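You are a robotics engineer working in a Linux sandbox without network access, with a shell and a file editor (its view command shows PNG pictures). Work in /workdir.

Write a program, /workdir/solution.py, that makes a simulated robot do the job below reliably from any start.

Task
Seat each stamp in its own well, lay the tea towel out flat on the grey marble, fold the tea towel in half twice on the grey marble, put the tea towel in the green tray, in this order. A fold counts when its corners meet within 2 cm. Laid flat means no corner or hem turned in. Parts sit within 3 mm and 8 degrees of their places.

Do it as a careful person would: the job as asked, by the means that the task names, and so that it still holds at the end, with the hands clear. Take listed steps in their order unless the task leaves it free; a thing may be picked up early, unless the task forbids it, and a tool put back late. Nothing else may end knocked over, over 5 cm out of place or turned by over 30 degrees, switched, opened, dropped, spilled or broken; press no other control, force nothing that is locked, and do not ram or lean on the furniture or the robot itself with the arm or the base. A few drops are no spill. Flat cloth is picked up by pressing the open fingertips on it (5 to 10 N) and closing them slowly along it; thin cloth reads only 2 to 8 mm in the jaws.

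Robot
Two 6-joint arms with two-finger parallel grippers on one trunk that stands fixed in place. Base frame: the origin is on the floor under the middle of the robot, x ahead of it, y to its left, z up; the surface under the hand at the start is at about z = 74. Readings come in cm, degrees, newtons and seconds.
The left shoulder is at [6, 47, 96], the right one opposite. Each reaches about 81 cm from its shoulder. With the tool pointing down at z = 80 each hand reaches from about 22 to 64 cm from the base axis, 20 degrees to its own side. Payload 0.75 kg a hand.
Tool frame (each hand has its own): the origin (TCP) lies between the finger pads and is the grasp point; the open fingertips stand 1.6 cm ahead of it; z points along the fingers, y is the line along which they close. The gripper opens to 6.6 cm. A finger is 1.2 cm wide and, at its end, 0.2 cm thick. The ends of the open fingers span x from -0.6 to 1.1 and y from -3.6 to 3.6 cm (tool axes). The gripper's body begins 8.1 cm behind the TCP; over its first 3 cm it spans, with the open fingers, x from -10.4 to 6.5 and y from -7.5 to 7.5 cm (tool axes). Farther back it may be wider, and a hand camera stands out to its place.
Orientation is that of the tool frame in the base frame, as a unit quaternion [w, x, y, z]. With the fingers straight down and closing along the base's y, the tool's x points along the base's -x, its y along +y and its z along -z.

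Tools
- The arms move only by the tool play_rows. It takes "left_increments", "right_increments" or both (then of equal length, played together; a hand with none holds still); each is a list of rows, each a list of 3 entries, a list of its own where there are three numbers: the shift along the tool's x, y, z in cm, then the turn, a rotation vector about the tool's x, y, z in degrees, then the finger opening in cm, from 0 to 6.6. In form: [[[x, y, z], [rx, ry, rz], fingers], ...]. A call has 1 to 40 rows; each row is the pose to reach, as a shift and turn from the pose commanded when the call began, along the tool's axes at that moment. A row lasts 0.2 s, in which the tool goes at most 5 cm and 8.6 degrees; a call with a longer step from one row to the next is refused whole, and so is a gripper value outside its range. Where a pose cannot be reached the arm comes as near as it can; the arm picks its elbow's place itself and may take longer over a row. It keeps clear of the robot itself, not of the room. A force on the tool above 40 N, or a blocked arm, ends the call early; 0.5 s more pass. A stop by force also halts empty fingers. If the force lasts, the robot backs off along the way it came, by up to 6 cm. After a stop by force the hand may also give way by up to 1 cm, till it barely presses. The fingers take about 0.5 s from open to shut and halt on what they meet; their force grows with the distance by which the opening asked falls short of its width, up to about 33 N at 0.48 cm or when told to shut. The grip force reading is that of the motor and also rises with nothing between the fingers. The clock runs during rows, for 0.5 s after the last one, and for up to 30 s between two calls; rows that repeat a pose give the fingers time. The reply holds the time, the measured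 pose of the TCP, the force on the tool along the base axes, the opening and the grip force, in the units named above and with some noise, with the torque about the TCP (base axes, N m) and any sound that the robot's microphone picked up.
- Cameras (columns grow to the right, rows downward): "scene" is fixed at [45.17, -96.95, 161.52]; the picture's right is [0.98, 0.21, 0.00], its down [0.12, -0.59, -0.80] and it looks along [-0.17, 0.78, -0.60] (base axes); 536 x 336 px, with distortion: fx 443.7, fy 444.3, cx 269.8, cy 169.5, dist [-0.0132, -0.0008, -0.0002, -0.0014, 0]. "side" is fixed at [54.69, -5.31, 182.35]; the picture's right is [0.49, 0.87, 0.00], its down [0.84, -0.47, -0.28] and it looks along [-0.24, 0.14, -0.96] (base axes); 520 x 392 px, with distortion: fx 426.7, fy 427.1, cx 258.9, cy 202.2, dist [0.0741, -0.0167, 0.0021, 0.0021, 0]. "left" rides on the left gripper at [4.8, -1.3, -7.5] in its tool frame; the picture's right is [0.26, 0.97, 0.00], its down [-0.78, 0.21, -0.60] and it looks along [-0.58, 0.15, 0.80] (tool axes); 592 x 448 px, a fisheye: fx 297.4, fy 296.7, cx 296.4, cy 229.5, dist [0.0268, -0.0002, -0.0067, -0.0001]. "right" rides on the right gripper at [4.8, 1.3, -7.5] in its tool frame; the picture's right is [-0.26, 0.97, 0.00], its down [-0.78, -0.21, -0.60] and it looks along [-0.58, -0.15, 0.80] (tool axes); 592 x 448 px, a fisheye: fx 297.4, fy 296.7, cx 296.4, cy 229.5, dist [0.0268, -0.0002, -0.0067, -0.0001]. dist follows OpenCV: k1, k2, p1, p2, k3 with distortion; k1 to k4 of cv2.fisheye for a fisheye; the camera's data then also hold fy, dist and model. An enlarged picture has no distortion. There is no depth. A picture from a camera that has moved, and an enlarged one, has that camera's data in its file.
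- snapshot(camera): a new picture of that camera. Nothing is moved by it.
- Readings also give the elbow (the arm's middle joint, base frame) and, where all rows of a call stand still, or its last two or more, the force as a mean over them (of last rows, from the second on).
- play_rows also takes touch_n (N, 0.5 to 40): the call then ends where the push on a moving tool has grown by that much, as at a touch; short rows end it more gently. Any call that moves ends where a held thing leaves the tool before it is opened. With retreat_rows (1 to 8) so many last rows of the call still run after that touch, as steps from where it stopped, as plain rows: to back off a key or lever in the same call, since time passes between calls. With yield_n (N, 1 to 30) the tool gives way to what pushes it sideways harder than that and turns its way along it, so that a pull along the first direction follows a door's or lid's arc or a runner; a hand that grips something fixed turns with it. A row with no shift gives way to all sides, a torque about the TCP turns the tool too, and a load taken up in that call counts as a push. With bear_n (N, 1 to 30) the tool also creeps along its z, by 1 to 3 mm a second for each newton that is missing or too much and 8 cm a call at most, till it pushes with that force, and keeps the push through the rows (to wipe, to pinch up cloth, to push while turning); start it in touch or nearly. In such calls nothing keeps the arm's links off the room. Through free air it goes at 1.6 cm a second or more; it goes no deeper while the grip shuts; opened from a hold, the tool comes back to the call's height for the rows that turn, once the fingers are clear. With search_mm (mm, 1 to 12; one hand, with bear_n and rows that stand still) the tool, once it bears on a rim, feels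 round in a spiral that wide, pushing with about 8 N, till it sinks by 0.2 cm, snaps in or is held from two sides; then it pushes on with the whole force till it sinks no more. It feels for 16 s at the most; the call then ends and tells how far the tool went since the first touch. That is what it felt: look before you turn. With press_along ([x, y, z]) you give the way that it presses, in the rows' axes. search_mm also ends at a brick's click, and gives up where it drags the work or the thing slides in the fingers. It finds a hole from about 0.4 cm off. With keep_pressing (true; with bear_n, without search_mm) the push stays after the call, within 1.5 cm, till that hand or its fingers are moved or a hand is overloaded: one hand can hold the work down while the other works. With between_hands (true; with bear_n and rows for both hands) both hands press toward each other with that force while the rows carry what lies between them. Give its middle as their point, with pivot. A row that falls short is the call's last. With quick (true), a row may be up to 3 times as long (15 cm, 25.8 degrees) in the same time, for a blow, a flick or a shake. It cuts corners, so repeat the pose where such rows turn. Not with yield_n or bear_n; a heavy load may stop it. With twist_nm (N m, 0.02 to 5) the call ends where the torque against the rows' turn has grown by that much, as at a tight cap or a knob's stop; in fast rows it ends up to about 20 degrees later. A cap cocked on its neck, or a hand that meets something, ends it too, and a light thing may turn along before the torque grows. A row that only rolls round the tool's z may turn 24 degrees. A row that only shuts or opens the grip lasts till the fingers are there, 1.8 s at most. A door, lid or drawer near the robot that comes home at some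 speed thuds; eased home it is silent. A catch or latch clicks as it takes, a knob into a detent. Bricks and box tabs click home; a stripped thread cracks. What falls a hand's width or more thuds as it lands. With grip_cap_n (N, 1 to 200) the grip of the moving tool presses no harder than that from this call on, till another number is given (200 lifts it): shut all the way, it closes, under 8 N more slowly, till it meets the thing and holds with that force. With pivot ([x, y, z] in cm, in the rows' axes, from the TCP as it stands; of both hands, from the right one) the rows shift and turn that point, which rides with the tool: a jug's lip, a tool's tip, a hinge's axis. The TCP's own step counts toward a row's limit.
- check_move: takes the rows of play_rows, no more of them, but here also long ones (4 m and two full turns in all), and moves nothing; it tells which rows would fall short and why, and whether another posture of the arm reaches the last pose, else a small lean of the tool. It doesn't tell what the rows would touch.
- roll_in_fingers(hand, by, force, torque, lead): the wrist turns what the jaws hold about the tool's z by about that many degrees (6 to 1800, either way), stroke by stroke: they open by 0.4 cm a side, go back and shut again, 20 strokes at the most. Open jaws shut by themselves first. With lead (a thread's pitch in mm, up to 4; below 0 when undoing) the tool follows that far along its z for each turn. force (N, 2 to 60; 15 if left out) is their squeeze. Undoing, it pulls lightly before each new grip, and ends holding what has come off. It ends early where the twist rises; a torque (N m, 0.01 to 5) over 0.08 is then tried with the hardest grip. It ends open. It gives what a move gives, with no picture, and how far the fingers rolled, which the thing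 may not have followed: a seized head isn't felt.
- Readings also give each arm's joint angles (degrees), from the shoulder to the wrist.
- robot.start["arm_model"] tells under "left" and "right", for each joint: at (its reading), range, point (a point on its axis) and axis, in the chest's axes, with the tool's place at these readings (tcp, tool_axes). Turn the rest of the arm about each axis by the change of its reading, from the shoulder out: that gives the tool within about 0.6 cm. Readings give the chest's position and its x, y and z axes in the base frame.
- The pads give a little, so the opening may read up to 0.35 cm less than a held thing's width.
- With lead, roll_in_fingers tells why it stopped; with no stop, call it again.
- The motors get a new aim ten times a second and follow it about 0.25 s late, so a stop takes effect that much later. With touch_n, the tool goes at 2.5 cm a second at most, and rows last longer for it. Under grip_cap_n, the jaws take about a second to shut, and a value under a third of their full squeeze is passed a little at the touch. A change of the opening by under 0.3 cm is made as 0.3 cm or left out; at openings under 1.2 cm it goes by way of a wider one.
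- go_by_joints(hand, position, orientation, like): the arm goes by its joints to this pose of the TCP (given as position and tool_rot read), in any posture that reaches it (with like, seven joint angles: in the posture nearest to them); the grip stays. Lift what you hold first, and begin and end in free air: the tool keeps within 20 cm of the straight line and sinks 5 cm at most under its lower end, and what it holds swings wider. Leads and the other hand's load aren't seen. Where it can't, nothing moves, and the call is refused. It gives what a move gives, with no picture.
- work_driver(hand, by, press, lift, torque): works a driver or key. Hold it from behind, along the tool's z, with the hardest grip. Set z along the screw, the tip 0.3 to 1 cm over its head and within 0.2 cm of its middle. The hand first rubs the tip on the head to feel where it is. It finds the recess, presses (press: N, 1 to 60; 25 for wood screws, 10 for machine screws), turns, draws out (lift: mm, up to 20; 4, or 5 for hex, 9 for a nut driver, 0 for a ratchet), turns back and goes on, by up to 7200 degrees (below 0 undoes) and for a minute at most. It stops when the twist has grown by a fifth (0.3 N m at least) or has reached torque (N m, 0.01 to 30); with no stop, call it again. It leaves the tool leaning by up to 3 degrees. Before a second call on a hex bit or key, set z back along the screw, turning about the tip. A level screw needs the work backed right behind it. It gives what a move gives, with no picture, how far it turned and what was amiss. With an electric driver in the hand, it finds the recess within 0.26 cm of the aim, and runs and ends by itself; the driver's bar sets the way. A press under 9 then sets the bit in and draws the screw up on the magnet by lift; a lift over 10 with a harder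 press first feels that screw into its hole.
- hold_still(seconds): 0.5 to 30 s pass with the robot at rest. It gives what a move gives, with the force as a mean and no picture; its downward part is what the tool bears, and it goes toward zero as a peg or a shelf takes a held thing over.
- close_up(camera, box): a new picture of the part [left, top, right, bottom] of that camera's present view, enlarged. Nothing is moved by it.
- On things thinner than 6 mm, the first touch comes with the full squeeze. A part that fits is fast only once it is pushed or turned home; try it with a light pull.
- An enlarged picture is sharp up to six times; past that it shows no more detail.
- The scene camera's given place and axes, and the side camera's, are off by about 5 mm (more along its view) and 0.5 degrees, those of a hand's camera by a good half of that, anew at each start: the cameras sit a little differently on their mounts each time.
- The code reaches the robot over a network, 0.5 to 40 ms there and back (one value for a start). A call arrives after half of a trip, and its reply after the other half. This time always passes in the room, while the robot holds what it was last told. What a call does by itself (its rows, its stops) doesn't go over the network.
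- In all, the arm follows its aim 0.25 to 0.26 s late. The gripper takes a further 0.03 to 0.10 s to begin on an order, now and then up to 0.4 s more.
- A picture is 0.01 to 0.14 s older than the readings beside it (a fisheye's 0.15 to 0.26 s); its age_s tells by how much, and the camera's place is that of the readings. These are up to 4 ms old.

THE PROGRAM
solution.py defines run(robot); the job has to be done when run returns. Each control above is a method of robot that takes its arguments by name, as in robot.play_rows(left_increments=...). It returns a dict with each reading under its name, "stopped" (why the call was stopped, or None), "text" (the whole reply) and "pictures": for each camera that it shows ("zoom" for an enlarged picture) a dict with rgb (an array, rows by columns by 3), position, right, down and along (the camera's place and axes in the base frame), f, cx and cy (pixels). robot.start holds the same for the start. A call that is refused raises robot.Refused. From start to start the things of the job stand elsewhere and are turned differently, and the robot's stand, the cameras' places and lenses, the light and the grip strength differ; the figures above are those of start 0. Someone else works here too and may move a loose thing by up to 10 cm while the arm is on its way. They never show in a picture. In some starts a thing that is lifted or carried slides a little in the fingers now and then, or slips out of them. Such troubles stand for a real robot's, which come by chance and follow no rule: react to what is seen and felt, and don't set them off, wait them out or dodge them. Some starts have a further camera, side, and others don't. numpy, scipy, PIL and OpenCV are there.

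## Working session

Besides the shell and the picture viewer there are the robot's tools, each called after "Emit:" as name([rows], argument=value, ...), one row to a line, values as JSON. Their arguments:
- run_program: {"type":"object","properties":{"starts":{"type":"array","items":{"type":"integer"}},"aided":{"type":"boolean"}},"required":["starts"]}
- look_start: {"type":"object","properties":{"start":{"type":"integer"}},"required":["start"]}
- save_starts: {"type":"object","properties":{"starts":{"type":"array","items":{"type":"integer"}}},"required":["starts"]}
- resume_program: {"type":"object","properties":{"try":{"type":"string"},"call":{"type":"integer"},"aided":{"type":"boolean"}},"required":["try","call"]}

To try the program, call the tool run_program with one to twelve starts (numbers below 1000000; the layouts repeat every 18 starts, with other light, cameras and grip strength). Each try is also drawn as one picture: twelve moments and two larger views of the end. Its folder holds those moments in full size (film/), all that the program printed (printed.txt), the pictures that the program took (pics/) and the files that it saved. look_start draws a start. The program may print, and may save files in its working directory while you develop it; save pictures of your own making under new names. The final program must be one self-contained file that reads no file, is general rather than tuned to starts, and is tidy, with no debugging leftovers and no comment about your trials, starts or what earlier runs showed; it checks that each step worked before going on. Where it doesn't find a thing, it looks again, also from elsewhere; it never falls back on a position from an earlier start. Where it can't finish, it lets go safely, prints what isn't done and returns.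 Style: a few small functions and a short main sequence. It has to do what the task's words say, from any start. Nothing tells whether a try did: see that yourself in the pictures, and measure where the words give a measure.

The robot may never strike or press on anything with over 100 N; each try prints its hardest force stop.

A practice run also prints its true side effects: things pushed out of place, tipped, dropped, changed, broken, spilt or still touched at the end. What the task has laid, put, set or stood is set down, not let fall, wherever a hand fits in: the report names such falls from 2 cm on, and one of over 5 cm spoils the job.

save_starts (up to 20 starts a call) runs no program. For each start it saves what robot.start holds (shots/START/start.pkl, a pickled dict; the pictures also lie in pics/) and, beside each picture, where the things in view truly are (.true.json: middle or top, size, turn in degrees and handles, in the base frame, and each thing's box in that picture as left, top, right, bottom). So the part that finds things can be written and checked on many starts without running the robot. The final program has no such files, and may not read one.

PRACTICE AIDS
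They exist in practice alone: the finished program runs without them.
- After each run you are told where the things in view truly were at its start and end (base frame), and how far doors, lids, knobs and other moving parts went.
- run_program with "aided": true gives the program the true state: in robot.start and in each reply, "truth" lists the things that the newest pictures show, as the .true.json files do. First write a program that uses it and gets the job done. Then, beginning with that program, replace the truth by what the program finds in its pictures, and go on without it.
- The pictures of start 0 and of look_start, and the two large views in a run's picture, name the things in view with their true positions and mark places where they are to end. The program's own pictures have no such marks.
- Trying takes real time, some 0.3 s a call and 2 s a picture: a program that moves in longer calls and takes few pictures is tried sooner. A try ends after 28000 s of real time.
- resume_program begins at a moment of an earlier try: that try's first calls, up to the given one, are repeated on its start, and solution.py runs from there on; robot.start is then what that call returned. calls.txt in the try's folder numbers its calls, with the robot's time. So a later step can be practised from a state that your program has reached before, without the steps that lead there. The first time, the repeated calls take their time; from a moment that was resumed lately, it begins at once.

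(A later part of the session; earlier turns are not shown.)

Emit:
run_program(starts=[124,125,129,130,131,132,133,135,136,137,138,139], aided=true)

```text
start 124: the program ran to its end; ended at 370 s after 222 calls; force stops 0; side effects: none; picture: runs/083_start124/film.png
truly, at the start (base frame, cm): round biscuit stamp middle [28.0, -28.7, 77.2], turned -90.0 degrees; square biscuit stamp middle [34.3, -13.0, 77.2], turned 147.0 degrees; six-sided biscuit stamp middle [28.0, -21.5, 77.2], turned -75.0 degrees; oval biscuit stamp middle [39.7, -21.9, 77.2], turned -86.0 degrees; three-sided biscuit stamp middle [35.0, -29.1, 77.2], turned -125.0 degrees; diamond biscuit stamp middle [28.0, -14.3, 77.2], turned -120.0 degrees; oblong biscuit stamp middle [41.3, -15.2, 77.2], turned -5.0 degrees; tea towel middle [41.9, 20.6, 75.9], its own corners [[42.8, 7.1, 74.1], [48.3, 19.0, 74.1], [36.8, 33.2, 74.1], [36.0, 21.5, 76.1]], 21% lying open; grey marble top [41.0, 15.0, 74.0], turned -90.0 degrees; towel tray top [41.1, 46.8, 74.4], turned -93.0 degrees; drying board middle [40.5, -21.5, 74.5], turned -90.0 degrees; stamp holder middle [50.8, -21.5, 75.8], turned -90.0 degrees; skinning box front clip middle [37.0, -35.1, 74.6], turned to 0.0 degrees (shut 0.0, open 90.0); green tray middle [41.1, 46.8, 75.1], turned -93.0 degrees; skinning box lid middle [37.0, -42.5, 75.7], turned -180.0 degrees; skinning box right clip middle [26.7, -42.5, 74.6], turned to 0.0 degrees (shut 0.0, open 90.0)
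truly, at the end (base frame, cm): round biscuit stamp middle [28.0, -28.7, 77.2], turned -90.0 degrees; square biscuit stamp middle [34.3, -13.0, 77.2], turned 147.0 degrees; six-sided biscuit stamp middle [28.0, -21.5, 77.2], turned -75.0 degrees; oval biscuit stamp middle [39.7, -21.9, 77.2], turned -86.0 degrees; three-sided biscuit stamp middle [35.0, -29.1, 77.2], turned -125.0 degrees; diamond biscuit stamp middle [28.0, -14.3, 77.2], turned -120.0 degrees; oblong biscuit stamp middle [41.3, -15.2, 77.2], turned -5.0 degrees; tea towel middle [41.6, 47.0, 74.8], its own corners [[52.4, 39.6, 74.5], [51.6, 39.1, 74.6], [52.3, 39.2, 75.2], [51.9, 39.8, 75.3]], 26% lying open; grey marble top [41.0, 15.0, 74.0], turned -90.0 degrees; towel tray top [41.1, 46.8, 74.4], turned -93.0 degrees; grid middle [30.5, -64.0, 76.4], turned -90.0 degrees; skinning box back clip middle [37.0, -49.9, 74.6], turned to 0.0 degrees (shut 0.0, open 90.0); skinning box right clip middle [26.7, -42.5, 74.6], turned to 0.0 degrees (shut 0.0, open 90.0); skinning box middle [46.0, -64.0, 77.5], turned -90.0 degrees; skinning box lid middle [37.0, -42.5, 75.7], turned -180.0 degrees; green tray middle [41.1, 46.8, 75.1], turned -93.0 degrees
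truly, parts that move: skinning box front clip turns from 0 (shut) to 90 (open) degrees: 0 at the start, 0 to 0 on the way, 0 at the end; skinning box right clip turns from 0 (shut) to 90 (open) degrees: 0 at the start, 0 to 0 on the way, 0 at the end; skinning box back clip turns from 0 (shut) to 90 (open) degrees: 0 at the start, 0 to 0 on the way, 0 at the end; skinning box left clip turns from 0 (shut) to 90 (open) degrees: 0 at the start, 0 to 0 on the way, 0 at the end

start 125: the program ran to its end; ended at 455 s after 265 calls; force stops 0; side effects: none; picture: runs/083_start125/film.png
truly, at the start (base frame, cm): round biscuit stamp middle [28.0, -28.7, 77.2], turned -90.0 degrees; square biscuit stamp middle [35.9, -11.6, 77.2], turned -72.0 degrees; six-sided biscuit stamp middle [32.0, -20.7, 77.2], turned -94.0 degrees; oval biscuit stamp middle [41.4, -28.2, 77.2], turned 171.0 degrees; three-sided biscuit stamp middle [35.0, -29.1, 77.2], turned -125.0 degrees; diamond biscuit stamp middle [28.0, -14.3, 77.2], turned -120.0 degrees; oblong biscuit stamp middle [38.9, -22.0, 77.2], turned 153.0 degrees; tea towel middle [34.9, 23.1, 75.9], its own corners [[37.4, 9.1, 74.1], [41.1, 23.6, 74.2], [27.9, 33.9, 74.1], [30.0, 25.8, 76.5]], 21% lying open; grey marble top [41.0, 15.0, 74.0], turned -90.0 degrees; towel tray top [39.2, 48.5, 74.4], turned -94.0 degrees; drying board middle [40.5, -21.5, 74.5], turned -90.0 degrees; stamp holder middle [50.8, -21.5, 75.8], turned -90.0 degrees; skinning box front clip middle [37.0, -35.1, 74.6], turned to 0.0 degrees (shut 0.0, open 90.0); skinning box lid middle [37.0, -42.5, 75.7], turned -180.0 degrees; skinning box right clip middle [26.7, -42.5, 74.6], turned to 0.0 degrees (shut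 0.0, open 90.0); skinning box left clip middle [47.3, -42.5, 74.6], turned to 0.0 degrees (shut 0.0, open 90.0)
truly, at the end (base frame, cm): round biscuit stamp middle [28.0, -28.7, 77.2], turned -90.0 degrees; square biscuit stamp middle [35.9, -11.6, 77.2], turned -72.0 degrees; six-sided biscuit stamp middle [32.0, -20.7, 77.2], turned -94.0 degrees; oval biscuit stamp middle [41.4, -28.2, 77.2], turned 171.0 degrees; three-sided biscuit stamp middle [35.0, -29.1, 77.2], turned -125.0 degrees; diamond biscuit stamp middle [28.0, -14.3, 77.2], turned -120.0 degrees; oblong biscuit stamp middle [38.9, -22.0, 77.2], turned 153.0 degrees; tea towel middle [38.6, 48.0, 74.8], its own corners [[28.4, 40.1, 74.5], [29.2, 40.1, 74.7], [29.1, 39.7, 77.1], [27.9, 40.5, 75.0]], 27% lying open; grey marble top [41.0, 15.0, 74.0], turned -90.0 degrees; towel tray top [39.2, 48.5, 74.4], turned -94.0 degrees; grid middle [30.5, -64.0, 76.4], turned -90.0 degrees; skinning box back clip middle [37.0, -49.9, 74.6], turned to 0.0 degrees (shut 0.0, open 90.0); skinning box right clip middle [26.7, -42.5, 74.6], turned to 0.0 degrees (shut 0.0, open 90.0); skinning box middle [46.0, -64.0, 77.5], turned -90.0 degrees; skinning box lid middle [37.0, -42.5, 75.7], turned -180.0 degrees; green tray middle [39.2, 48.5, 75.1], turned -94.0 degrees
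truly, parts that move: skinning box front clip turns from 0 (shut) to 90 (open) degrees: 0 at the start, 0 to 0 on the way, 0 at the end; skinning box right clip turns from 0 (shut) to 90 (open) degrees: 0 at the start, 0 to 0 on the way, 0 at the end; skinning box left clip turns from 0 (shut) to 90 (open) degrees: 0 at the start, 0 to 0 on the way, 0 at the end; skinning box back clip turns from 0 (shut) to 90 (open) degrees: 0 at the start, 0 to 0 on the way, 0 at the end; second window handle turns from 0 (shut) to 90 (open) degrees: 0 at the start, 0 to 0 on the way, 0 at the end

start 129: the program ran to its end; ended at 360 s after 219 calls; force stops 0; side effects: none; picture: runs/083_start129/film.png
truly, at the start (base frame, cm): round biscuit stamp middle [28.0, -28.7, 77.2], turned -90.0 degrees; square biscuit stamp middle [34.3, -12.0, 77.2], turned 57.0 degrees; six-sided biscuit stamp middle [28.0, -21.5, 77.2], turned -75.0 degrees; oval biscuit stamp middle [34.5, -21.5, 77.2], turned -40.0 degrees; three-sided biscuit stamp middle [40.1, -30.8, 77.2], turned -94.0 degrees; diamond biscuit stamp middle [28.0, -14.3, 77.2], turned -120.0 degrees; oblong biscuit stamp middle [39.5, -20.4, 77.2], turned -88.0 degrees; tea towel middle [39.0, 15.1, 76.0], its own corners [[41.6, 1.2, 74.1], [45.0, 14.7, 74.1], [31.9, 26.0, 74.1], [31.2, 15.6, 74.1]], 21% lying open; grey marble top [41.0, 15.0, 74.0], turned -90.0 degrees; towel tray top [39.0, 49.5, 74.4], turned -90.0 degrees; drying board middle [40.5, -21.5, 74.5], turned -90.0 degrees; stamp holder middle [50.8, -21.5, 75.8], turned -90.0 degrees; skinning box front clip middle [37.0, -35.1, 74.6], turned to 0.0 degrees (shut 0.0, open 90.0)
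truly, at the end (base frame, cm): round biscuit stamp middle [28.0, -28.7, 77.2], turned -90.0 degrees; square biscuit stamp middle [34.3, -12.0, 77.2], turned 57.0 degrees; six-sided biscuit stamp middle [28.0, -21.5, 77.2], turned -75.0 degrees; oval biscuit stamp middle [34.5, -21.5, 77.2], turned -40.0 degrees; three-sided biscuit stamp middle [40.1, -30.8, 77.2], turned -94.0 degrees; diamond biscuit stamp middle [28.0, -14.3, 77.2], turned -120.0 degrees; oblong biscuit stamp middle [39.5, -20.4, 77.2], turned -88.0 degrees; tea towel middle [39.1, 49.7, 74.8], its own corners [[50.0, 42.9, 74.7], [49.2, 41.4, 74.6], [50.9, 44.1, 74.7], [50.3, 44.2, 75.2]], 27% lying open; grey marble top [41.0, 15.0, 74.0], turned -90.0 degrees; towel tray top [39.0, 49.5, 74.4], turned -90.0 degrees; grid middle [30.5, -64.0, 76.4], turned -90.0 degrees; skinning box back clip middle [37.0, -49.8, 74.6], turned to 0.0 degrees (shut 0.0, open 90.0); skinning box right clip middle [26.7, -42.5, 74.6], turned to 0.0 degrees (shut 0.0, open 90.0); skinning box middle [46.0, -64.0, 77.5], turned -90.0 degrees; skinning box lid middle [37.0, -42.5, 75.7], turned -180.0 degrees; skinning box front clip middle [37.0, -35.1, 74.6], turned to 0.0 degrees (shut 0.0, open 90.0)
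truly, parts that move: skinning box front clip turns from 0 (shut) to 90 (open) degrees: 0 at the start, 0 to 0 on the way, 0 at the end; skinning box back clip turns from 0 (shut) to 90 (open) degrees: 0 at the start, 0 to 0 on the way, 0 at the end; skinning box right clip turns from 0 (shut) to 90 (open) degrees: 0 at the start, 0 to 0 on the way, 0 at the end; second window handle turns from 0 (shut) to 90 (open) degrees: 0 at the start, 0 to 0 on the way, 0 at the end; skinning box left clip turns from 0 (shut) to 90 (open) degrees: 0 at the start, 0 to 0 on the way, 0 at the end

start 130: the program ran to its end; ended at 342 s after 207 calls; force stops 0; side effects: none; picture: runs/083_start130/film.png
truly, at the start (base frame, cm): round biscuit stamp middle [29.1, -30.1, 77.2], turned -31.0 degrees; square biscuit stamp middle [36.2, -15.6, 77.2], turned 69.0 degrees; six-sided biscuit stamp middle [28.0, -21.5, 77.2], turned -75.0 degrees; oval biscuit stamp middle [34.5, -21.5, 77.2], turned -40.0 degrees; three-sided biscuit stamp middle [38.6, -27.3, 77.2], turned 175.0 degrees; diamond biscuit stamp middle [27.8, -11.7, 77.2], turned 104.0 degrees; oblong biscuit stamp middle [40.7, -21.5, 77.2], turned -80.0 degrees; tea towel middle [38.8, 14.7, 75.9], its own corners [[41.0, 0.6, 74.1], [44.5, 13.3, 74.1], [32.8, 25.9, 74.1], [35.9, 16.9, 77.2]], 21% lying open; grey marble top [41.0, 15.0, 74.0], turned -90.0 degrees; towel tray top [39.6, 49.3, 74.4], turned -90.0 degrees; drying board middle [40.5, -21.5, 74.5], turned -90.0 degrees; stamp holder middle [50.8, -21.5, 75.8], turned -90.0 degrees; skinning box front clip middle [37.0, -35.1, 74.6], turned to 0.0 degrees (shut 0.0, open 90.0); skinning box lid middle [37.0, -42.5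, 75.7], turned -180.0 degrees; skinning box right clip middle [26.7, -42.5, 74.6], turned to 0.0 degrees (shut 0.0, open 90.0); skinning box left clip middle [47.3, -42.5, 74.6], turned to 0.0 degrees (shut 0.0, open 90.0)
truly, at the end (base frame, cm): round biscuit stamp middle [29.1, -30.1, 77.2], turned -31.0 degrees; square biscuit stamp middle [36.2, -15.6, 77.2], turned 69.0 degrees; six-sided biscuit stamp middle [28.0, -21.5, 77.2], turned -75.0 degrees; oval biscuit stamp middle [34.5, -21.5, 77.2], turned -40.0 degrees; three-sided biscuit stamp middle [38.6, -27.3, 77.2], turned 175.0 degrees; diamond biscuit stamp middle [27.8, -11.8, 77.2], turned 117.0 degrees; oblong biscuit stamp middle [40.7, -21.5, 77.2], turned -80.0 degrees; tea towel middle [39.1, 49.3, 74.9], its own corners [[50.1, 42.5, 74.8], [49.8, 42.5, 74.9], [49.8, 41.8, 74.9], [50.4, 43.3, 75.3]], 25% lying open; grey marble top [41.0, 15.0, 74.0], turned -90.0 degrees; towel tray top [39.6, 49.3, 74.4], turned -90.0 degrees; grid middle [30.5, -64.0, 76.4], turned -90.0 degrees; skinning box back clip middle [37.0, -49.9, 74.6], turned to 0.0 degrees (shut 0.0, open 90.0); skinning box right clip middle [26.7, -42.5, 74.6], turned to 0.0 degrees (shut 0.0, open 90.0); skinning box lid middle [37.0, -42.5, 75.7], turned -180.0 degrees; skinning box middle [46.0, -64.0, 77.5], turned -90.0 degrees; green tray middle [39.6, 49.3, 75.1], turned -90.0 degrees
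truly, parts that move: skinning box front clip turns from 0 (shut) to 90 (open) degrees: 0 at the start, 0 to 0 on the way, 0 at the end; skinning box right clip turns from 0 (shut) to 90 (open) degrees: 0 at the start, 0 to 0 on the way, 0 at the end; skinning box left clip turns from 0 (shut) to 90 (open) degrees: 0 at the start, 0 to 0 on the way, 0 at the end; skinning box back clip turns from 0 (shut) to 90 (open) degrees: 0 at the start, 0 to 0 on the way, 0 at the end; second window handle turns from 0 (shut) to 90 (open) degrees: 0 at the start, 0 to 0 on the way, 0 at the end

start 131: the program ran to its end; ended at 367 s after 222 calls; force stops 0; side effects: none; picture: runs/083_start131/film.png
truly, at the start (base frame, cm): round biscuit stamp middle [28.0, -28.7, 77.2], turned -90.0 degrees; square biscuit stamp middle [37.0, -12.3, 77.2], turned -32.0 degrees; six-sided biscuit stamp middle [28.0, -21.5, 77.2], turned -75.0 degrees; oval biscuit stamp middle [34.5, -21.5, 77.2], turned -40.0 degrees; three-sided biscuit stamp middle [35.0, -29.1, 77.2], turned -125.0 degrees; diamond biscuit stamp middle [28.3, -11.5, 77.2], turned 63.0 degrees; oblong biscuit stamp middle [40.7, -21.5, 77.2], turned -80.0 degrees; tea towel middle [40.1, 14.5, 75.9], its own corners [[42.6, 0.1, 74.1], [46.3, 14.8, 74.1], [33.4, 25.6, 74.1], [31.4, 11.6, 74.2]], 23% lying open; grey marble top [41.0, 15.0, 74.0], turned -90.0 degrees; towel tray top [40.1, 47.7, 74.4], turned -83.0 degrees; drying board middle [40.5, -21.5, 74.5], turned -90.0 degrees; stamp holder middle [50.8, -21.5, 75.8], turned -90.0 degrees; skinning box front clip middle [37.0, -35.1, 74.6], turned to 0.0 degrees (shut 0.0, open 90.0); green tray middle [40.1, 47.7, 75.1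], turned -83.0 degrees; skinning box lid middle [37.0, -42.5, 75.7], turned -180.0 degrees; skinning box right clip middle [26.7, -42.5, 74.6], turned to 0.0 degrees (shut 0.0, open 90.0)
truly, at the end (base frame, cm): round biscuit stamp middle [28.0, -28.7, 77.2], turned -90.0 degrees; square biscuit stamp middle [37.0, -12.3, 77.2], turned -32.0 degrees; six-sided biscuit stamp middle [28.0, -21.5, 77.2], turned -75.0 degrees; oval biscuit stamp middle [34.5, -21.5, 77.2], turned -40.0 degrees; three-sided biscuit stamp middle [35.0, -29.1, 77.2], turned -125.0 degrees; diamond biscuit stamp middle [28.3, -11.5, 77.2], turned 63.0 degrees; oblong biscuit stamp middle [40.7, -21.5, 77.2], turned -80.0 degrees; tea towel middle [39.2, 47.9, 74.8], its own corners [[50.6, 42.3, 74.5], [50.7, 41.6, 74.8], [51.1, 41.7, 74.9], [50.8, 43.1, 75.1]], 26% lying open; grey marble top [41.0, 15.0, 74.0], turned -90.0 degrees; towel tray top [40.1, 47.7, 74.4], turned -83.0 degrees; grid middle [30.5, -64.0, 76.4], turned -90.0 degrees; skinning box back clip middle [37.0, -49.9, 74.6], turned to 0.0 degrees (shut 0.0, open 90.0); skinning box right clip middle [26.7, -42.5, 74.6], turned to 0.0 degrees (shut 0.0, open 90.0); skinning box middle [46.0, -64.0, 77.5], turned -90.0 degrees; skinning box lid middle [37.0, -42.5, 75.7], turned -180.0 degrees; green tray middle [40.1, 47.7, 75.1], turned -83.0 degrees
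truly, parts that move: skinning box front clip turns from 0 (shut) to 90 (open) degrees: 0 at the start, 0 to 0 on the way, 0 at the end; skinning box right clip turns from 0 (shut) to 90 (open) degrees: 0 at the start, 0 to 0 on the way, 0 at the end; skinning box back clip turns from 0 (shut) to 90 (open) degrees: 0 at the start, 0 to 0 on the way, 0 at the end; second window handle turns from 0 (shut) to 90 (open) degrees: 0 at the start, 0 to 0 on the way, 0 at the end; skinning box left clip turns from 0 (shut) to 90 (open) degrees: 0 at the start, 0 to 0 on the way, 0 at the end

start 132: the program ran to its end; ended at 375 s after 227 calls; force stops 0; side effects: none; picture: runs/083_start132/film.png
truly, at the start (base frame, cm): round biscuit stamp middle [28.4, -30.8, 77.2], turned -160.0 degrees; square biscuit stamp middle [34.5, -14.3, 77.2], turned -65.0 degrees; six-sided biscuit stamp middle [28.5, -24.8, 77.2], turned 102.0 degrees; oval biscuit stamp middle [40.2, -13.2, 77.2], turned 96.0 degrees; three-sided biscuit stamp middle [35.0, -29.0, 77.2], turned -125.0 degrees; diamond biscuit stamp middle [28.0, -14.3, 77.2], turned -120.0 degrees; oblong biscuit stamp middle [35.4, -20.5, 77.2], turned -69.0 degrees; tea towel middle [42.5, 19.7, 75.9], its own corners [[41.1, 5.9, 74.1], [47.6, 18.5, 74.1], [37.0, 32.2, 74.1], [38.8, 23.2, 76.8]], 22% lying open; grey marble top [41.0, 15.0, 74.0], turned -90.0 degrees; towel tray top [39.9, 48.6, 74.4], turned -92.0 degrees; drying board middle [40.5, -21.5, 74.5], turned -90.0 degrees; stamp holder middle [50.8, -21.5, 75.8], turned -90.0 degrees; skinning box front clip middle [37.0, -35.1, 74.6], turned to 0.0 degrees (shut 0.0, open 90.0); skinning box lid middle [37.0, -42.5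, 75.7], turned -180.0 degrees; skinning box right clip middle [26.7, -42.5, 74.6], turned to 0.0 degrees (shut 0.0, open 90.0)
truly, at the end (base frame, cm): round biscuit stamp middle [28.4, -30.8, 77.2], turned -160.0 degrees; square biscuit stamp middle [34.5, -14.3, 77.2], turned -65.0 degrees; six-sided biscuit stamp middle [28.5, -24.8, 77.2], turned 102.0 degrees; oval biscuit stamp middle [40.2, -13.2, 77.2], turned 96.0 degrees; three-sided biscuit stamp middle [35.0, -29.0, 77.2], turned -125.0 degrees; diamond biscuit stamp middle [28.0, -14.3, 77.2], turned -120.0 degrees; oblong biscuit stamp middle [35.4, -20.5, 77.2], turned -69.0 degrees; tea towel middle [39.5, 49.8, 74.8], its own corners [[49.3, 41.2, 74.6], [49.0, 41.0, 74.7], [49.6, 41.1, 75.3], [49.9, 42.4, 75.5]], 25% lying open; grey marble top [41.0, 15.0, 74.0], turned -90.0 degrees; towel tray top [39.9, 48.6, 74.4], turned -92.0 degrees; grid middle [30.5, -64.0, 76.4], turned -90.0 degrees; skinning box back clip middle [37.0, -49.8, 74.6], turned to 0.0 degrees (shut 0.0, open 90.0); skinning box right clip middle [26.7, -42.5, 74.6], turned to 0.0 degrees (shut 0.0, open 90.0); skinning box middle [46.0, -64.0, 77.5], turned -90.0 degrees; skinning box lid middle [37.0, -42.5, 75.7], turned -180.0 degrees; green tray middle [39.9, 48.6, 75.1], turned -92.0 degrees
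truly, parts that move: skinning box front clip turns from 0 (shut) to 90 (open) degrees: 0 at the start, 0 to 0 on the way, 0 at the end; skinning box right clip turns from 0 (shut) to 90 (open) degrees: 0 at the start, 0 to 0 on the way, 0 at the end; skinning box back clip turns from 0 (shut) to 90 (open) degrees: 0 at the start, 0 to 0 on the way, 0 at the end; second window handle turns from 0 (shut) to 90 (open) degrees: 0 at the start, 0 to 0 on the way, 0 at the end; skinning box left clip turns from 0 (shut) to 90 (open) degrees: 0 at the start, 0 to 0 on the way, 0 at the end

start 133: the program ran to its end; ended at 370 s after 226 calls; force stops 0; side effects: none; picture: runs/083_start133/film.png
truly, at the start (base frame, cm): round biscuit stamp middle [28.0, -28.7, 77.2], turned -90.0 degrees; square biscuit stamp middle [34.5, -14.3, 77.2], turned -65.0 degrees; six-sided biscuit stamp middle [41.8, -15.2, 77.2], turned -96.0 degrees; oval biscuit stamp middle [32.7, -20.8, 77.2], turned 84.0 degrees; three-sided biscuit stamp middle [35.0, -29.1, 77.2], turned -125.0 degrees; diamond biscuit stamp middle [28.0, -14.3, 77.2], turned -120.0 degrees; oblong biscuit stamp middle [41.0, -28.0, 77.2], turned 81.0 degrees; tea towel middle [42.4, 16.1, 76.2], its own corners [[42.5, 2.0, 74.1], [48.3, 15.3, 74.1], [36.4, 26.2, 74.1], [38.7, 16.0, 78.1]], 20% lying open; grey marble top [41.0, 15.0, 74.0], turned -90.0 degrees; towel tray top [40.4, 47.6, 74.4], turned -89.0 degrees; drying board middle [40.5, -21.5, 74.5], turned -90.0 degrees; stamp holder middle [50.8, -21.5, 75.8], turned -90.0 degrees; skinning box front clip middle [37.0, -35.1, 74.6], turned to 0.0 degrees (shut 0.0, open 90.0); skinning box lid middle [37.0, -42.5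, 75.7], turned -180.0 degrees; skinning box right clip middle [26.7, -42.5, 74.6], turned to 0.0 degrees (shut 0.0, open 90.0); skinning box left clip middle [47.3, -42.5, 74.6], turned to 0.0 degrees (shut 0.0, open 90.0)
truly, at the end (base frame, cm): round biscuit stamp middle [28.0, -28.7, 77.2], turned -90.0 degrees; square biscuit stamp middle [34.5, -14.3, 77.2], turned -65.0 degrees; six-sided biscuit stamp middle [41.8, -15.2, 77.2], turned -96.0 degrees; oval biscuit stamp middle [32.7, -20.8, 77.2], turned 84.0 degrees; three-sided biscuit stamp middle [35.0, -29.1, 77.2], turned -125.0 degrees; diamond biscuit stamp middle [28.0, -14.3, 77.2], turned -120.0 degrees; oblong biscuit stamp middle [41.0, -28.0, 77.2], turned 81.0 degrees; tea towel middle [40.6, 47.3, 74.8], its own corners [[51.5, 40.4, 74.8], [50.9, 39.6, 74.5], [51.8, 40.1, 75.1], [51.4, 40.7, 75.5]], 25% lying open; grey marble top [41.0, 15.0, 74.0], turned -90.0 degrees; towel tray top [40.4, 47.6, 74.4], turned -89.0 degrees; grid middle [30.5, -64.0, 76.4], turned -90.0 degrees; skinning box back clip middle [37.0, -49.9, 74.6], turned to 0.0 degrees (shut 0.0, open 90.0); skinning box right clip middle [26.7, -42.5, 74.6], turned to 0.0 degrees (shut 0.0, open 90.0); skinning box middle [46.0, -64.0, 77.5], turned -90.0 degrees; skinning box lid middle [37.0, -42.5, 75.7], turned -180.0 degrees; green tray middle [40.4, 47.6, 75.1], turned -89.0 degrees
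truly, parts that move: skinning box front clip turns from 0 (shut) to 90 (open) degrees: 0 at the start, 0 to 0 on the way, 0 at the end; skinning box right clip turns from 0 (shut) to 90 (open) degrees: 0 at the start, 0 to 0 on the way, 0 at the end; skinning box left clip turns from 0 (shut) to 90 (open) degrees: 0 at the start, 0 to 0 on the way, 0 at the end; skinning box back clip turns from 0 (shut) to 90 (open) degrees: 0 at the start, 0 to 0 on the way, 0 at the end; second window handle turns from 0 (shut) to 90 (open) degrees: 0 at the start, 0 to 0 on the way, 0 at the end

start 135: the program ran to its end; ended at 357 s after 218 calls; force stops 0; side effects: none; picture: runs/083_start135/film.png
truly, at the start (base frame, cm): round biscuit stamp middle [28.0, -28.7, 77.2], turned -90.0 degrees; square biscuit stamp middle [40.1, -12.8, 77.2], turned -52.0 degrees; six-sided biscuit stamp middle [28.0, -21.5, 77.2], turned -75.0 degrees; oval biscuit stamp middle [34.5, -21.5, 77.2], turned -40.0 degrees; three-sided biscuit stamp middle [35.0, -29.1, 77.2], turned -125.0 degrees; diamond biscuit stamp middle [28.0, -14.3, 77.2], turned -120.0 degrees; oblong biscuit stamp middle [40.7, -21.5, 77.2], turned -80.0 degrees; tea towel middle [37.7, 21.2, 75.9], its own corners [[38.7, 8.0, 74.1], [43.0, 22.6, 74.1], [29.7, 32.1, 74.1], [35.6, 23.5, 77.4]], 20% lying open; grey marble top [41.0, 15.0, 74.0], turned -90.0 degrees; towel tray top [39.4, 48.3, 74.4], turned -84.0 degrees; drying board middle [40.5, -21.5, 74.5], turned -90.0 degrees; stamp holder middle [50.8, -21.5, 75.8], turned -90.0 degrees; skinning box front clip middle [37.0, -35.1, 74.6], turned to 0.0 degrees (shut 0.0, open 90.0); skinning box lid middle [37.0, -42.5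, 75.7], turned -180.0 degrees; skinning box right clip middle [26.7, -42.5, 74.6], turned to 0.0 degrees (shut 0.0, open 90.0); skinning box left clip middle [47.3, -42.5, 74.6], turned to 0.0 degrees (shut 0.0, open 90.0)
truly, at the end (base frame, cm): round biscuit stamp middle [28.0, -28.7, 77.2], turned -90.0 degrees; square biscuit stamp middle [40.1, -12.8, 77.2], turned -52.0 degrees; six-sided biscuit stamp middle [28.0, -21.5, 77.2], turned -75.0 degrees; oval biscuit stamp middle [34.5, -21.5, 77.2], turned -40.0 degrees; three-sided biscuit stamp middle [35.0, -29.1, 77.2], turned -125.0 degrees; diamond biscuit stamp middle [28.0, -14.3, 77.2], turned -120.0 degrees; oblong biscuit stamp middle [40.7, -21.5, 77.2], turned -80.0 degrees; tea towel middle [39.4, 49.0, 74.8], its own corners [[50.4, 43.6, 74.7], [49.6, 42.0, 74.5], [52.0, 43.9, 74.5], [51.9, 44.5, 74.8]], 27% lying open; grey marble top [41.0, 15.0, 74.0], turned -90.0 degrees; towel tray top [39.4, 48.3, 74.4], turned -84.0 degrees; grid middle [30.5, -64.0, 76.4], turned -90.0 degrees; skinning box back clip middle [37.0, -49.9, 74.6], turned to 0.0 degrees (shut 0.0, open 90.0); skinning box right clip middle [26.7, -42.5, 74.6], turned to 0.0 degrees (shut 0.0, open 90.0); skinning box middle [46.0, -64.0, 77.5], turned -90.0 degrees; skinning box lid middle [37.0, -42.5, 75.7], turned -180.0 degrees; green tray middle [39.4, 48.3, 75.1], turned -84.0 degrees
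truly, parts that move: skinning box front clip turns from 0 (shut) to 90 (open) degrees: 0 at the start, 0 to 0 on the way, 0 at the end; skinning box right clip turns from 0 (shut) to 90 (open) degrees: 0 at the start, 0 to 0 on the way, 0 at the end; skinning box left clip turns from 0 (shut) to 90 (open) degrees: 0 at the start, 0 to 0 on the way, 0 at the end; skinning box back clip turns from 0 (shut) to 90 (open) degrees: 0 at the start, 0 to 0 on the way, 0 at the end; second window handle turns from 0 (shut) to 90 (open) degrees: 0 at the start, 0 to 0 on the way, 0 at the end

start 136: the program ran to its end; ended at 446 s after 264 calls; force stops 0; side effects: none; picture: runs/083_start136/film.png
truly, at the start (base frame, cm): round biscuit stamp middle [28.0, -28.7, 77.2], turned -90.0 degrees; square biscuit stamp middle [34.5, -14.3, 77.2], turned -65.0 degrees; six-sided biscuit stamp middle [27.8, -22.8, 77.2], turned -129.0 degrees; oval biscuit stamp middle [34.5, -21.5, 77.2], turned -40.0 degrees; three-sided biscuit stamp middle [35.0, -29.1, 77.2], turned -125.0 degrees; diamond biscuit stamp middle [28.0, -14.3, 77.2], turned -120.0 degrees; oblong biscuit stamp middle [40.7, -21.5, 77.2], turned -80.0 degrees; tea towel middle [36.2, 18.1, 75.9], its own corners [[38.4, 4.9, 74.1], [42.3, 17.3, 74.1], [29.1, 28.1, 74.1], [32.6, 19.4, 77.5]], 21% lying open; grey marble top [41.0, 15.0, 74.0], turned -90.0 degrees; towel tray top [41.4, 49.3, 74.4], turned -91.0 degrees; drying board middle [40.5, -21.5, 74.5], turned -90.0 degrees; stamp holder middle [50.8, -21.5, 75.8], turned -90.0 degrees; skinning box front clip middle [37.0, -35.1, 74.6], turned to 0.0 degrees (shut 0.0, open 90.0); skinning box lid middle [37.0, -42.5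, 75.7], turned -180.0 degrees; skinning box left clip middle [47.3, -42.5, 74.6], turned to 0.0 degrees (shut 0.0, open 90.0); skinning box right clip middle [26.7, -42.5, 74.6], turned to 0.0 degrees (shut 0.0, open 90.0)
truly, at the end (base frame, cm): round biscuit stamp middle [28.0, -28.7, 77.2], turned -90.0 degrees; square biscuit stamp middle [34.5, -14.3, 77.2], turned -65.0 degrees; six-sided biscuit stamp middle [27.8, -22.8, 77.2], turned -129.0 degrees; oval biscuit stamp middle [34.5, -21.5, 77.2], turned -40.0 degrees; three-sided biscuit stamp middle [35.0, -29.1, 77.2], turned -125.0 degrees; diamond biscuit stamp middle [28.0, -14.3, 77.2], turned -120.0 degrees; oblong biscuit stamp middle [40.7, -21.5, 77.2], turned -80.0 degrees; tea towel middle [41.3, 48.9, 75.2], its own corners [[31.5, 40.2, 74.5], [30.8, 41.8, 74.6], [32.7, 38.7, 77.1], [30.3, 43.3, 74.7]], 25% lying open; grey marble top [41.0, 15.0, 74.0], turned -90.0 degrees; towel tray top [41.4, 49.3, 74.4], turned -91.0 degrees; grid middle [30.5, -64.0, 76.4], turned -90.0 degrees; skinning box back clip middle [37.0, -49.9, 74.6], turned to 0.0 degrees (shut 0.0, open 90.0); skinning box right clip middle [26.7, -42.5, 74.6], turned to 0.0 degrees (shut 0.0, open 90.0); skinning box middle [46.0, -64.0, 77.5], turned -90.0 degrees; skinning box lid middle [37.0, -42.5, 75.7], turned -180.0 degrees; skinning box front clip middle [37.0, -35.1, 74.6], turned to 0.0 degrees (shut 0.0, open 90.0)
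truly, parts that move: skinning box front clip turns from 0 (shut) to 90 (open) degrees: 0 at the start, 0 to 0 on the way, 0 at the end; skinning box left clip turns from 0 (shut) to 90 (open) degrees: 0 at the start, 0 to 0 on the way, 0 at the end; skinning box right clip turns from 0 (shut) to 90 (open) degrees: 0 at the start, 0 to 0 on the way, 0 at the end; skinning box back clip turns from 0 (shut) to 90 (open) degrees: 0 at the start, 0 to 0 on the way, 0 at the end; second window handle turns from 0 (shut) to 90 (open) degrees: 0 at the start, 0 to 0 on the way, 0 at the end

start 137: the program ran to its end; ended at 364 s after 220 calls; force stops 0; side effects: none; picture: runs/083_start137/film.png
truly, at the start (base frame, cm): round biscuit stamp middle [27.8, -30.9, 77.2], turned 30.0 degrees; square biscuit stamp middle [35.4, -16.0, 77.2], turned -8.0 degrees; six-sided biscuit stamp middle [28.0, -21.5, 77.2], turned -75.0 degrees; oval biscuit stamp middle [33.9, -26.2, 77.2], turned -84.0 degrees; three-sided biscuit stamp middle [40.7, -30.3, 77.2], turned 64.0 degrees; diamond biscuit stamp middle [29.0, -14.8, 77.2], turned 111.0 degrees; oblong biscuit stamp middle [41.6, -20.2, 77.2], turned -113.0 degrees; tea towel middle [36.1, 17.8, 76.0], its own corners [[37.5, 4.4, 74.1], [41.8, 17.6, 74.1], [28.6, 26.4, 74.1], [32.1, 16.2, 77.8]], 20% lying open; grey marble top [41.0, 15.0, 74.0], turned -90.0 degrees; towel tray top [40.5, 49.0, 74.4], turned -88.0 degrees; drying board middle [40.5, -21.5, 74.5], turned -90.0 degrees; green tray middle [40.5, 49.0, 75.1], turned -88.0 degrees; stamp holder middle [50.8, -21.5, 75.8], turned -90.0 degrees; skinning box front clip middle [37.0, -35.1, 74.6], turned to 0.0 degrees (shut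 0.0, open 90.0); skinning box right clip middle [26.7, -42.5, 74.6], turned to 0.0 degrees (shut 0.0, open 90.0)
truly, at the end (base frame, cm): round biscuit stamp middle [27.8, -30.9, 77.2], turned 30.0 degrees; square biscuit stamp middle [35.4, -16.0, 77.2], turned -8.0 degrees; six-sided biscuit stamp middle [28.0, -21.5, 77.2], turned -75.0 degrees; oval biscuit stamp middle [33.9, -26.2, 77.2], turned -84.0 degrees; three-sided biscuit stamp middle [40.7, -30.3, 77.2], turned 64.0 degrees; diamond biscuit stamp middle [29.0, -14.8, 77.2], turned 111.0 degrees; oblong biscuit stamp middle [41.6, -20.2, 77.2], turned -113.0 degrees; tea towel middle [40.3, 48.8, 74.8], its own corners [[51.2, 41.9, 74.6], [51.1, 41.8, 74.7], [51.1, 41.6, 75.0], [51.6, 42.9, 75.5]], 26% lying open; grey marble top [41.0, 15.0, 74.0], turned -90.0 degrees; towel tray top [40.5, 49.0, 74.4], turned -88.0 degrees; grid middle [30.5, -64.0, 76.4], turned -90.0 degrees; skinning box back clip middle [37.0, -49.9, 74.6], turned to 0.0 degrees (shut 0.0, open 90.0); skinning box right clip middle [26.7, -42.5, 74.6], turned to 0.0 degrees (shut 0.0, open 90.0); skinning box middle [46.0, -64.0, 77.5], turned -90.0 degrees; skinning box lid middle [37.0, -42.5, 75.7], turned -180.0 degrees; green tray middle [40.5, 49.0, 75.1], turned -88.0 degrees
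truly, parts that move: skinning box front clip turns from 0 (shut) to 90 (open) degrees: 0 at the start, 0 to 0 on the way, 0 at the end; skinning box right clip turns from 0 (shut) to 90 (open) degrees: 0 at the start, 0 to 0 on the way, 0 at the end; skinning box back clip turns from 0 (shut) to 90 (open) degrees: 0 at the start, 0 to 0 on the way, 0 at the end; second window handle turns from 0 (shut) to 90 (open) degrees: 0 at the start, 0 to 0 on the way, 0 at the end; skinning box left clip turns from 0 (shut) to 90 (open) degrees: 0 at the start, 0 to 0 on the way, 0 at the end

start 138: the program ran to its end; ended at 351 s after 205 calls; force stops 0; side effects: none; picture: runs/083_start138/film.png
truly, at the start (base frame, cm): round biscuit stamp middle [27.1, -26.4, 77.2], turned -32.0 degrees; square biscuit stamp middle [41.4, -15.5, 77.2], turned -179.0 degrees; six-sided biscuit stamp middle [41.4, -28.4, 77.2], turned -1.0 degrees; oval biscuit stamp middle [34.5, -21.5, 77.2], turned -40.0 degrees; three-sided biscuit stamp middle [33.3, -29.0, 77.2], turned -171.0 degrees; diamond biscuit stamp middle [28.0, -14.3, 77.2], turned -120.0 degrees; oblong biscuit stamp middle [40.7, -21.5, 77.2], turned -80.0 degrees; tea towel middle [40.5, 22.2, 75.9], its own corners [[41.2, 8.1, 74.1], [46.8, 20.7, 74.1], [35.6, 32.8, 74.1], [34.4, 24.4, 75.4]], 21% lying open; grey marble top [41.0, 15.0, 74.0], turned -90.0 degrees; towel tray top [40.1, 47.8, 74.4], turned -93.0 degrees; green tray middle [40.1, 47.8, 75.1], turned -93.0 degrees; drying board middle [40.5, -21.5, 74.5], turned -90.0 degrees; stamp holder middle [50.8, -21.5, 75.8], turned -90.0 degrees
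truly, at the end (base frame, cm): round biscuit stamp middle [27.1, -26.4, 77.2], turned -32.0 degrees; square biscuit stamp middle [41.4, -15.5, 77.2], turned -179.0 degrees; six-sided biscuit stamp middle [41.4, -28.4, 77.2], turned -1.0 degrees; oval biscuit stamp middle [34.5, -21.5, 77.2], turned -40.0 degrees; three-sided biscuit stamp middle [33.3, -29.0, 77.2], turned -171.0 degrees; diamond biscuit stamp middle [28.0, -14.3, 77.2], turned -120.0 degrees; oblong biscuit stamp middle [40.7, -21.5, 77.2], turned -80.0 degrees; tea towel middle [40.2, 47.6, 74.8], its own corners [[50.8, 40.2, 74.7], [51.0, 40.1, 74.9], [49.9, 39.0, 75.1], [50.4, 40.4, 75.8]], 26% lying open; grey marble top [41.0, 15.0, 74.0], turned -90.0 degrees; towel tray top [40.1, 47.8, 74.4], turned -93.0 degrees; grid middle [30.5, -64.0, 76.4], turned -90.0 degrees; skinning box back clip middle [37.0, -49.9, 74.6], turned to 0.0 degrees (shut 0.0, open 90.0); skinning box right clip middle [26.7, -42.5, 74.6], turned to 0.0 degrees (shut 0.0, open 90.0); skinning box middle [46.0, -64.0, 77.5], turned -90.0 degrees; skinning box lid middle [37.0, -42.5, 75.7], turned -180.0 degrees; green tray middle [40.1, 47.8, 75.1], turned -93.0 degrees
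truly, parts that move: skinning box back clip turns from 0 (shut) to 90 (open) degrees: 0 at the start, 0 to 0 on the way, 0 at the end; skinning box right clip turns from 0 (shut) to 90 (open) degrees: 0 at the start, 0 to 0 on the way, 0 at the end; skinning box front clip turns from 0 (shut) to 90 (open) degrees: 0 at the start, 0 to 0 on the way, 0 at the end; second window handle turns from 0 (shut) to 90 (open) degrees: 0 at the start, 0 to 0 on the way, 0 at the end; skinning box left clip turns from 0 (shut) to 90 (open) degrees: 0 at the start, 0 to 0 on the way, 0 at the end

start 139: the program ran to its end; ended at 275 s after 183 calls; force stops 0; side effects: none; picture: runs/083_start139/film.png
truly, at the start (base frame, cm): round biscuit stamp middle [28.0, -28.7, 77.2], turned -90.0 degrees; square biscuit stamp middle [34.5, -14.3, 77.2], turned -65.0 degrees; six-sided biscuit stamp middle [40.4, -13.6, 77.2], turned 109.0 degrees; oval biscuit stamp middle [34.5, -21.5, 77.2], turned -40.0 degrees; three-sided biscuit stamp middle [35.0, -29.1, 77.2], turned -125.0 degrees; diamond biscuit stamp middle [28.0, -14.3, 77.2], turned -120.0 degrees; oblong biscuit stamp middle [40.7, -21.5, 77.2], turned -80.0 degrees; tea towel middle [41.3, 16.9, 75.7], its own corners [[40.6, 2.8, 74.1], [47.1, 16.2, 74.1], [35.8, 28.5, 74.1], [44.8, 20.7, 77.6]], 21% lying open; grey marble top [41.0, 15.0, 74.0], turned -90.0 degrees; towel tray top [40.9, 48.0, 74.4], turned -95.0 degrees; drying board middle [40.5, -21.5, 74.5], turned -90.0 degrees; green tray middle [40.9, 48.0, 75.1], turned -95.0 degrees; stamp holder middle [50.8, -21.5, 75.8], turned -90.0 degrees; skinning box front clip middle [37.0, -35.1, 74.6], turned to 0.0 degrees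 (shut 0.0, open 90.0)
truly, at the end (base frame, cm): round biscuit stamp middle [28.0, -28.7, 77.2], turned -90.0 degrees; square biscuit stamp middle [34.5, -14.3, 77.2], turned -65.0 degrees; six-sided biscuit stamp middle [40.4, -13.6, 77.2], turned 109.0 degrees; oval biscuit stamp middle [34.5, -21.5, 77.2], turned -40.0 degrees; three-sided biscuit stamp middle [35.0, -29.1, 77.2], turned -125.0 degrees; diamond biscuit stamp middle [28.0, -14.3, 77.2], turned -120.0 degrees; oblong biscuit stamp middle [40.7, -21.5, 77.2], turned -80.0 degrees; tea towel middle [45.9, 14.8, 74.6], its own corners [[30.4, 4.5, 74.1], [53.3, 37.9, 78.2], [28.6, 23.8, 74.1], [51.0, -7.9, 74.1]], 56% lying open; grey marble top [41.0, 15.0, 74.0], turned -90.0 degrees; towel tray top [40.9, 48.0, 74.4], turned -95.0 degrees; grid middle [30.5, -64.0, 76.4], turned -90.0 degrees; skinning box back clip middle [37.0, -49.9, 74.6], turned to 0.0 degrees (shut 0.0, open 90.0); skinning box right clip middle [26.7, -42.5, 74.6], turned to 0.0 degrees (shut 0.0, open 90.0); skinning box middle [46.0, -64.0, 77.5], turned -90.0 degrees; skinning box lid middle [37.0, -42.5, 75.7], turned -180.0 degrees; skinning box front clip middle [37.0, -35.1, 74.6], turned to 0.0 degrees (shut 0.0, open 90.0)
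truly, parts that move: skinning box front clip turns from 0 (shut) to 90 (open) degrees: 0 at the start, 0 to 0 on the way, 0 at the end; skinning box back clip turns from 0 (shut) to 90 (open) degrees: 0 at the start, 0 to 0 on the way, 0 at the end; skinning box right clip turns from 0 (shut) to 90 (open) degrees: 0 at the start, 0 to 0 on the way, 0 at the end; second window handle turns from 0 (shut) to 90 (open) degrees: 0 at the start, 0 to 0 on the way, 0 at the end; skinning box left clip turns from 0 (shut) to 90 (open) degrees: 0 at the start, 0 to 0 on the way, 0 at the end
```

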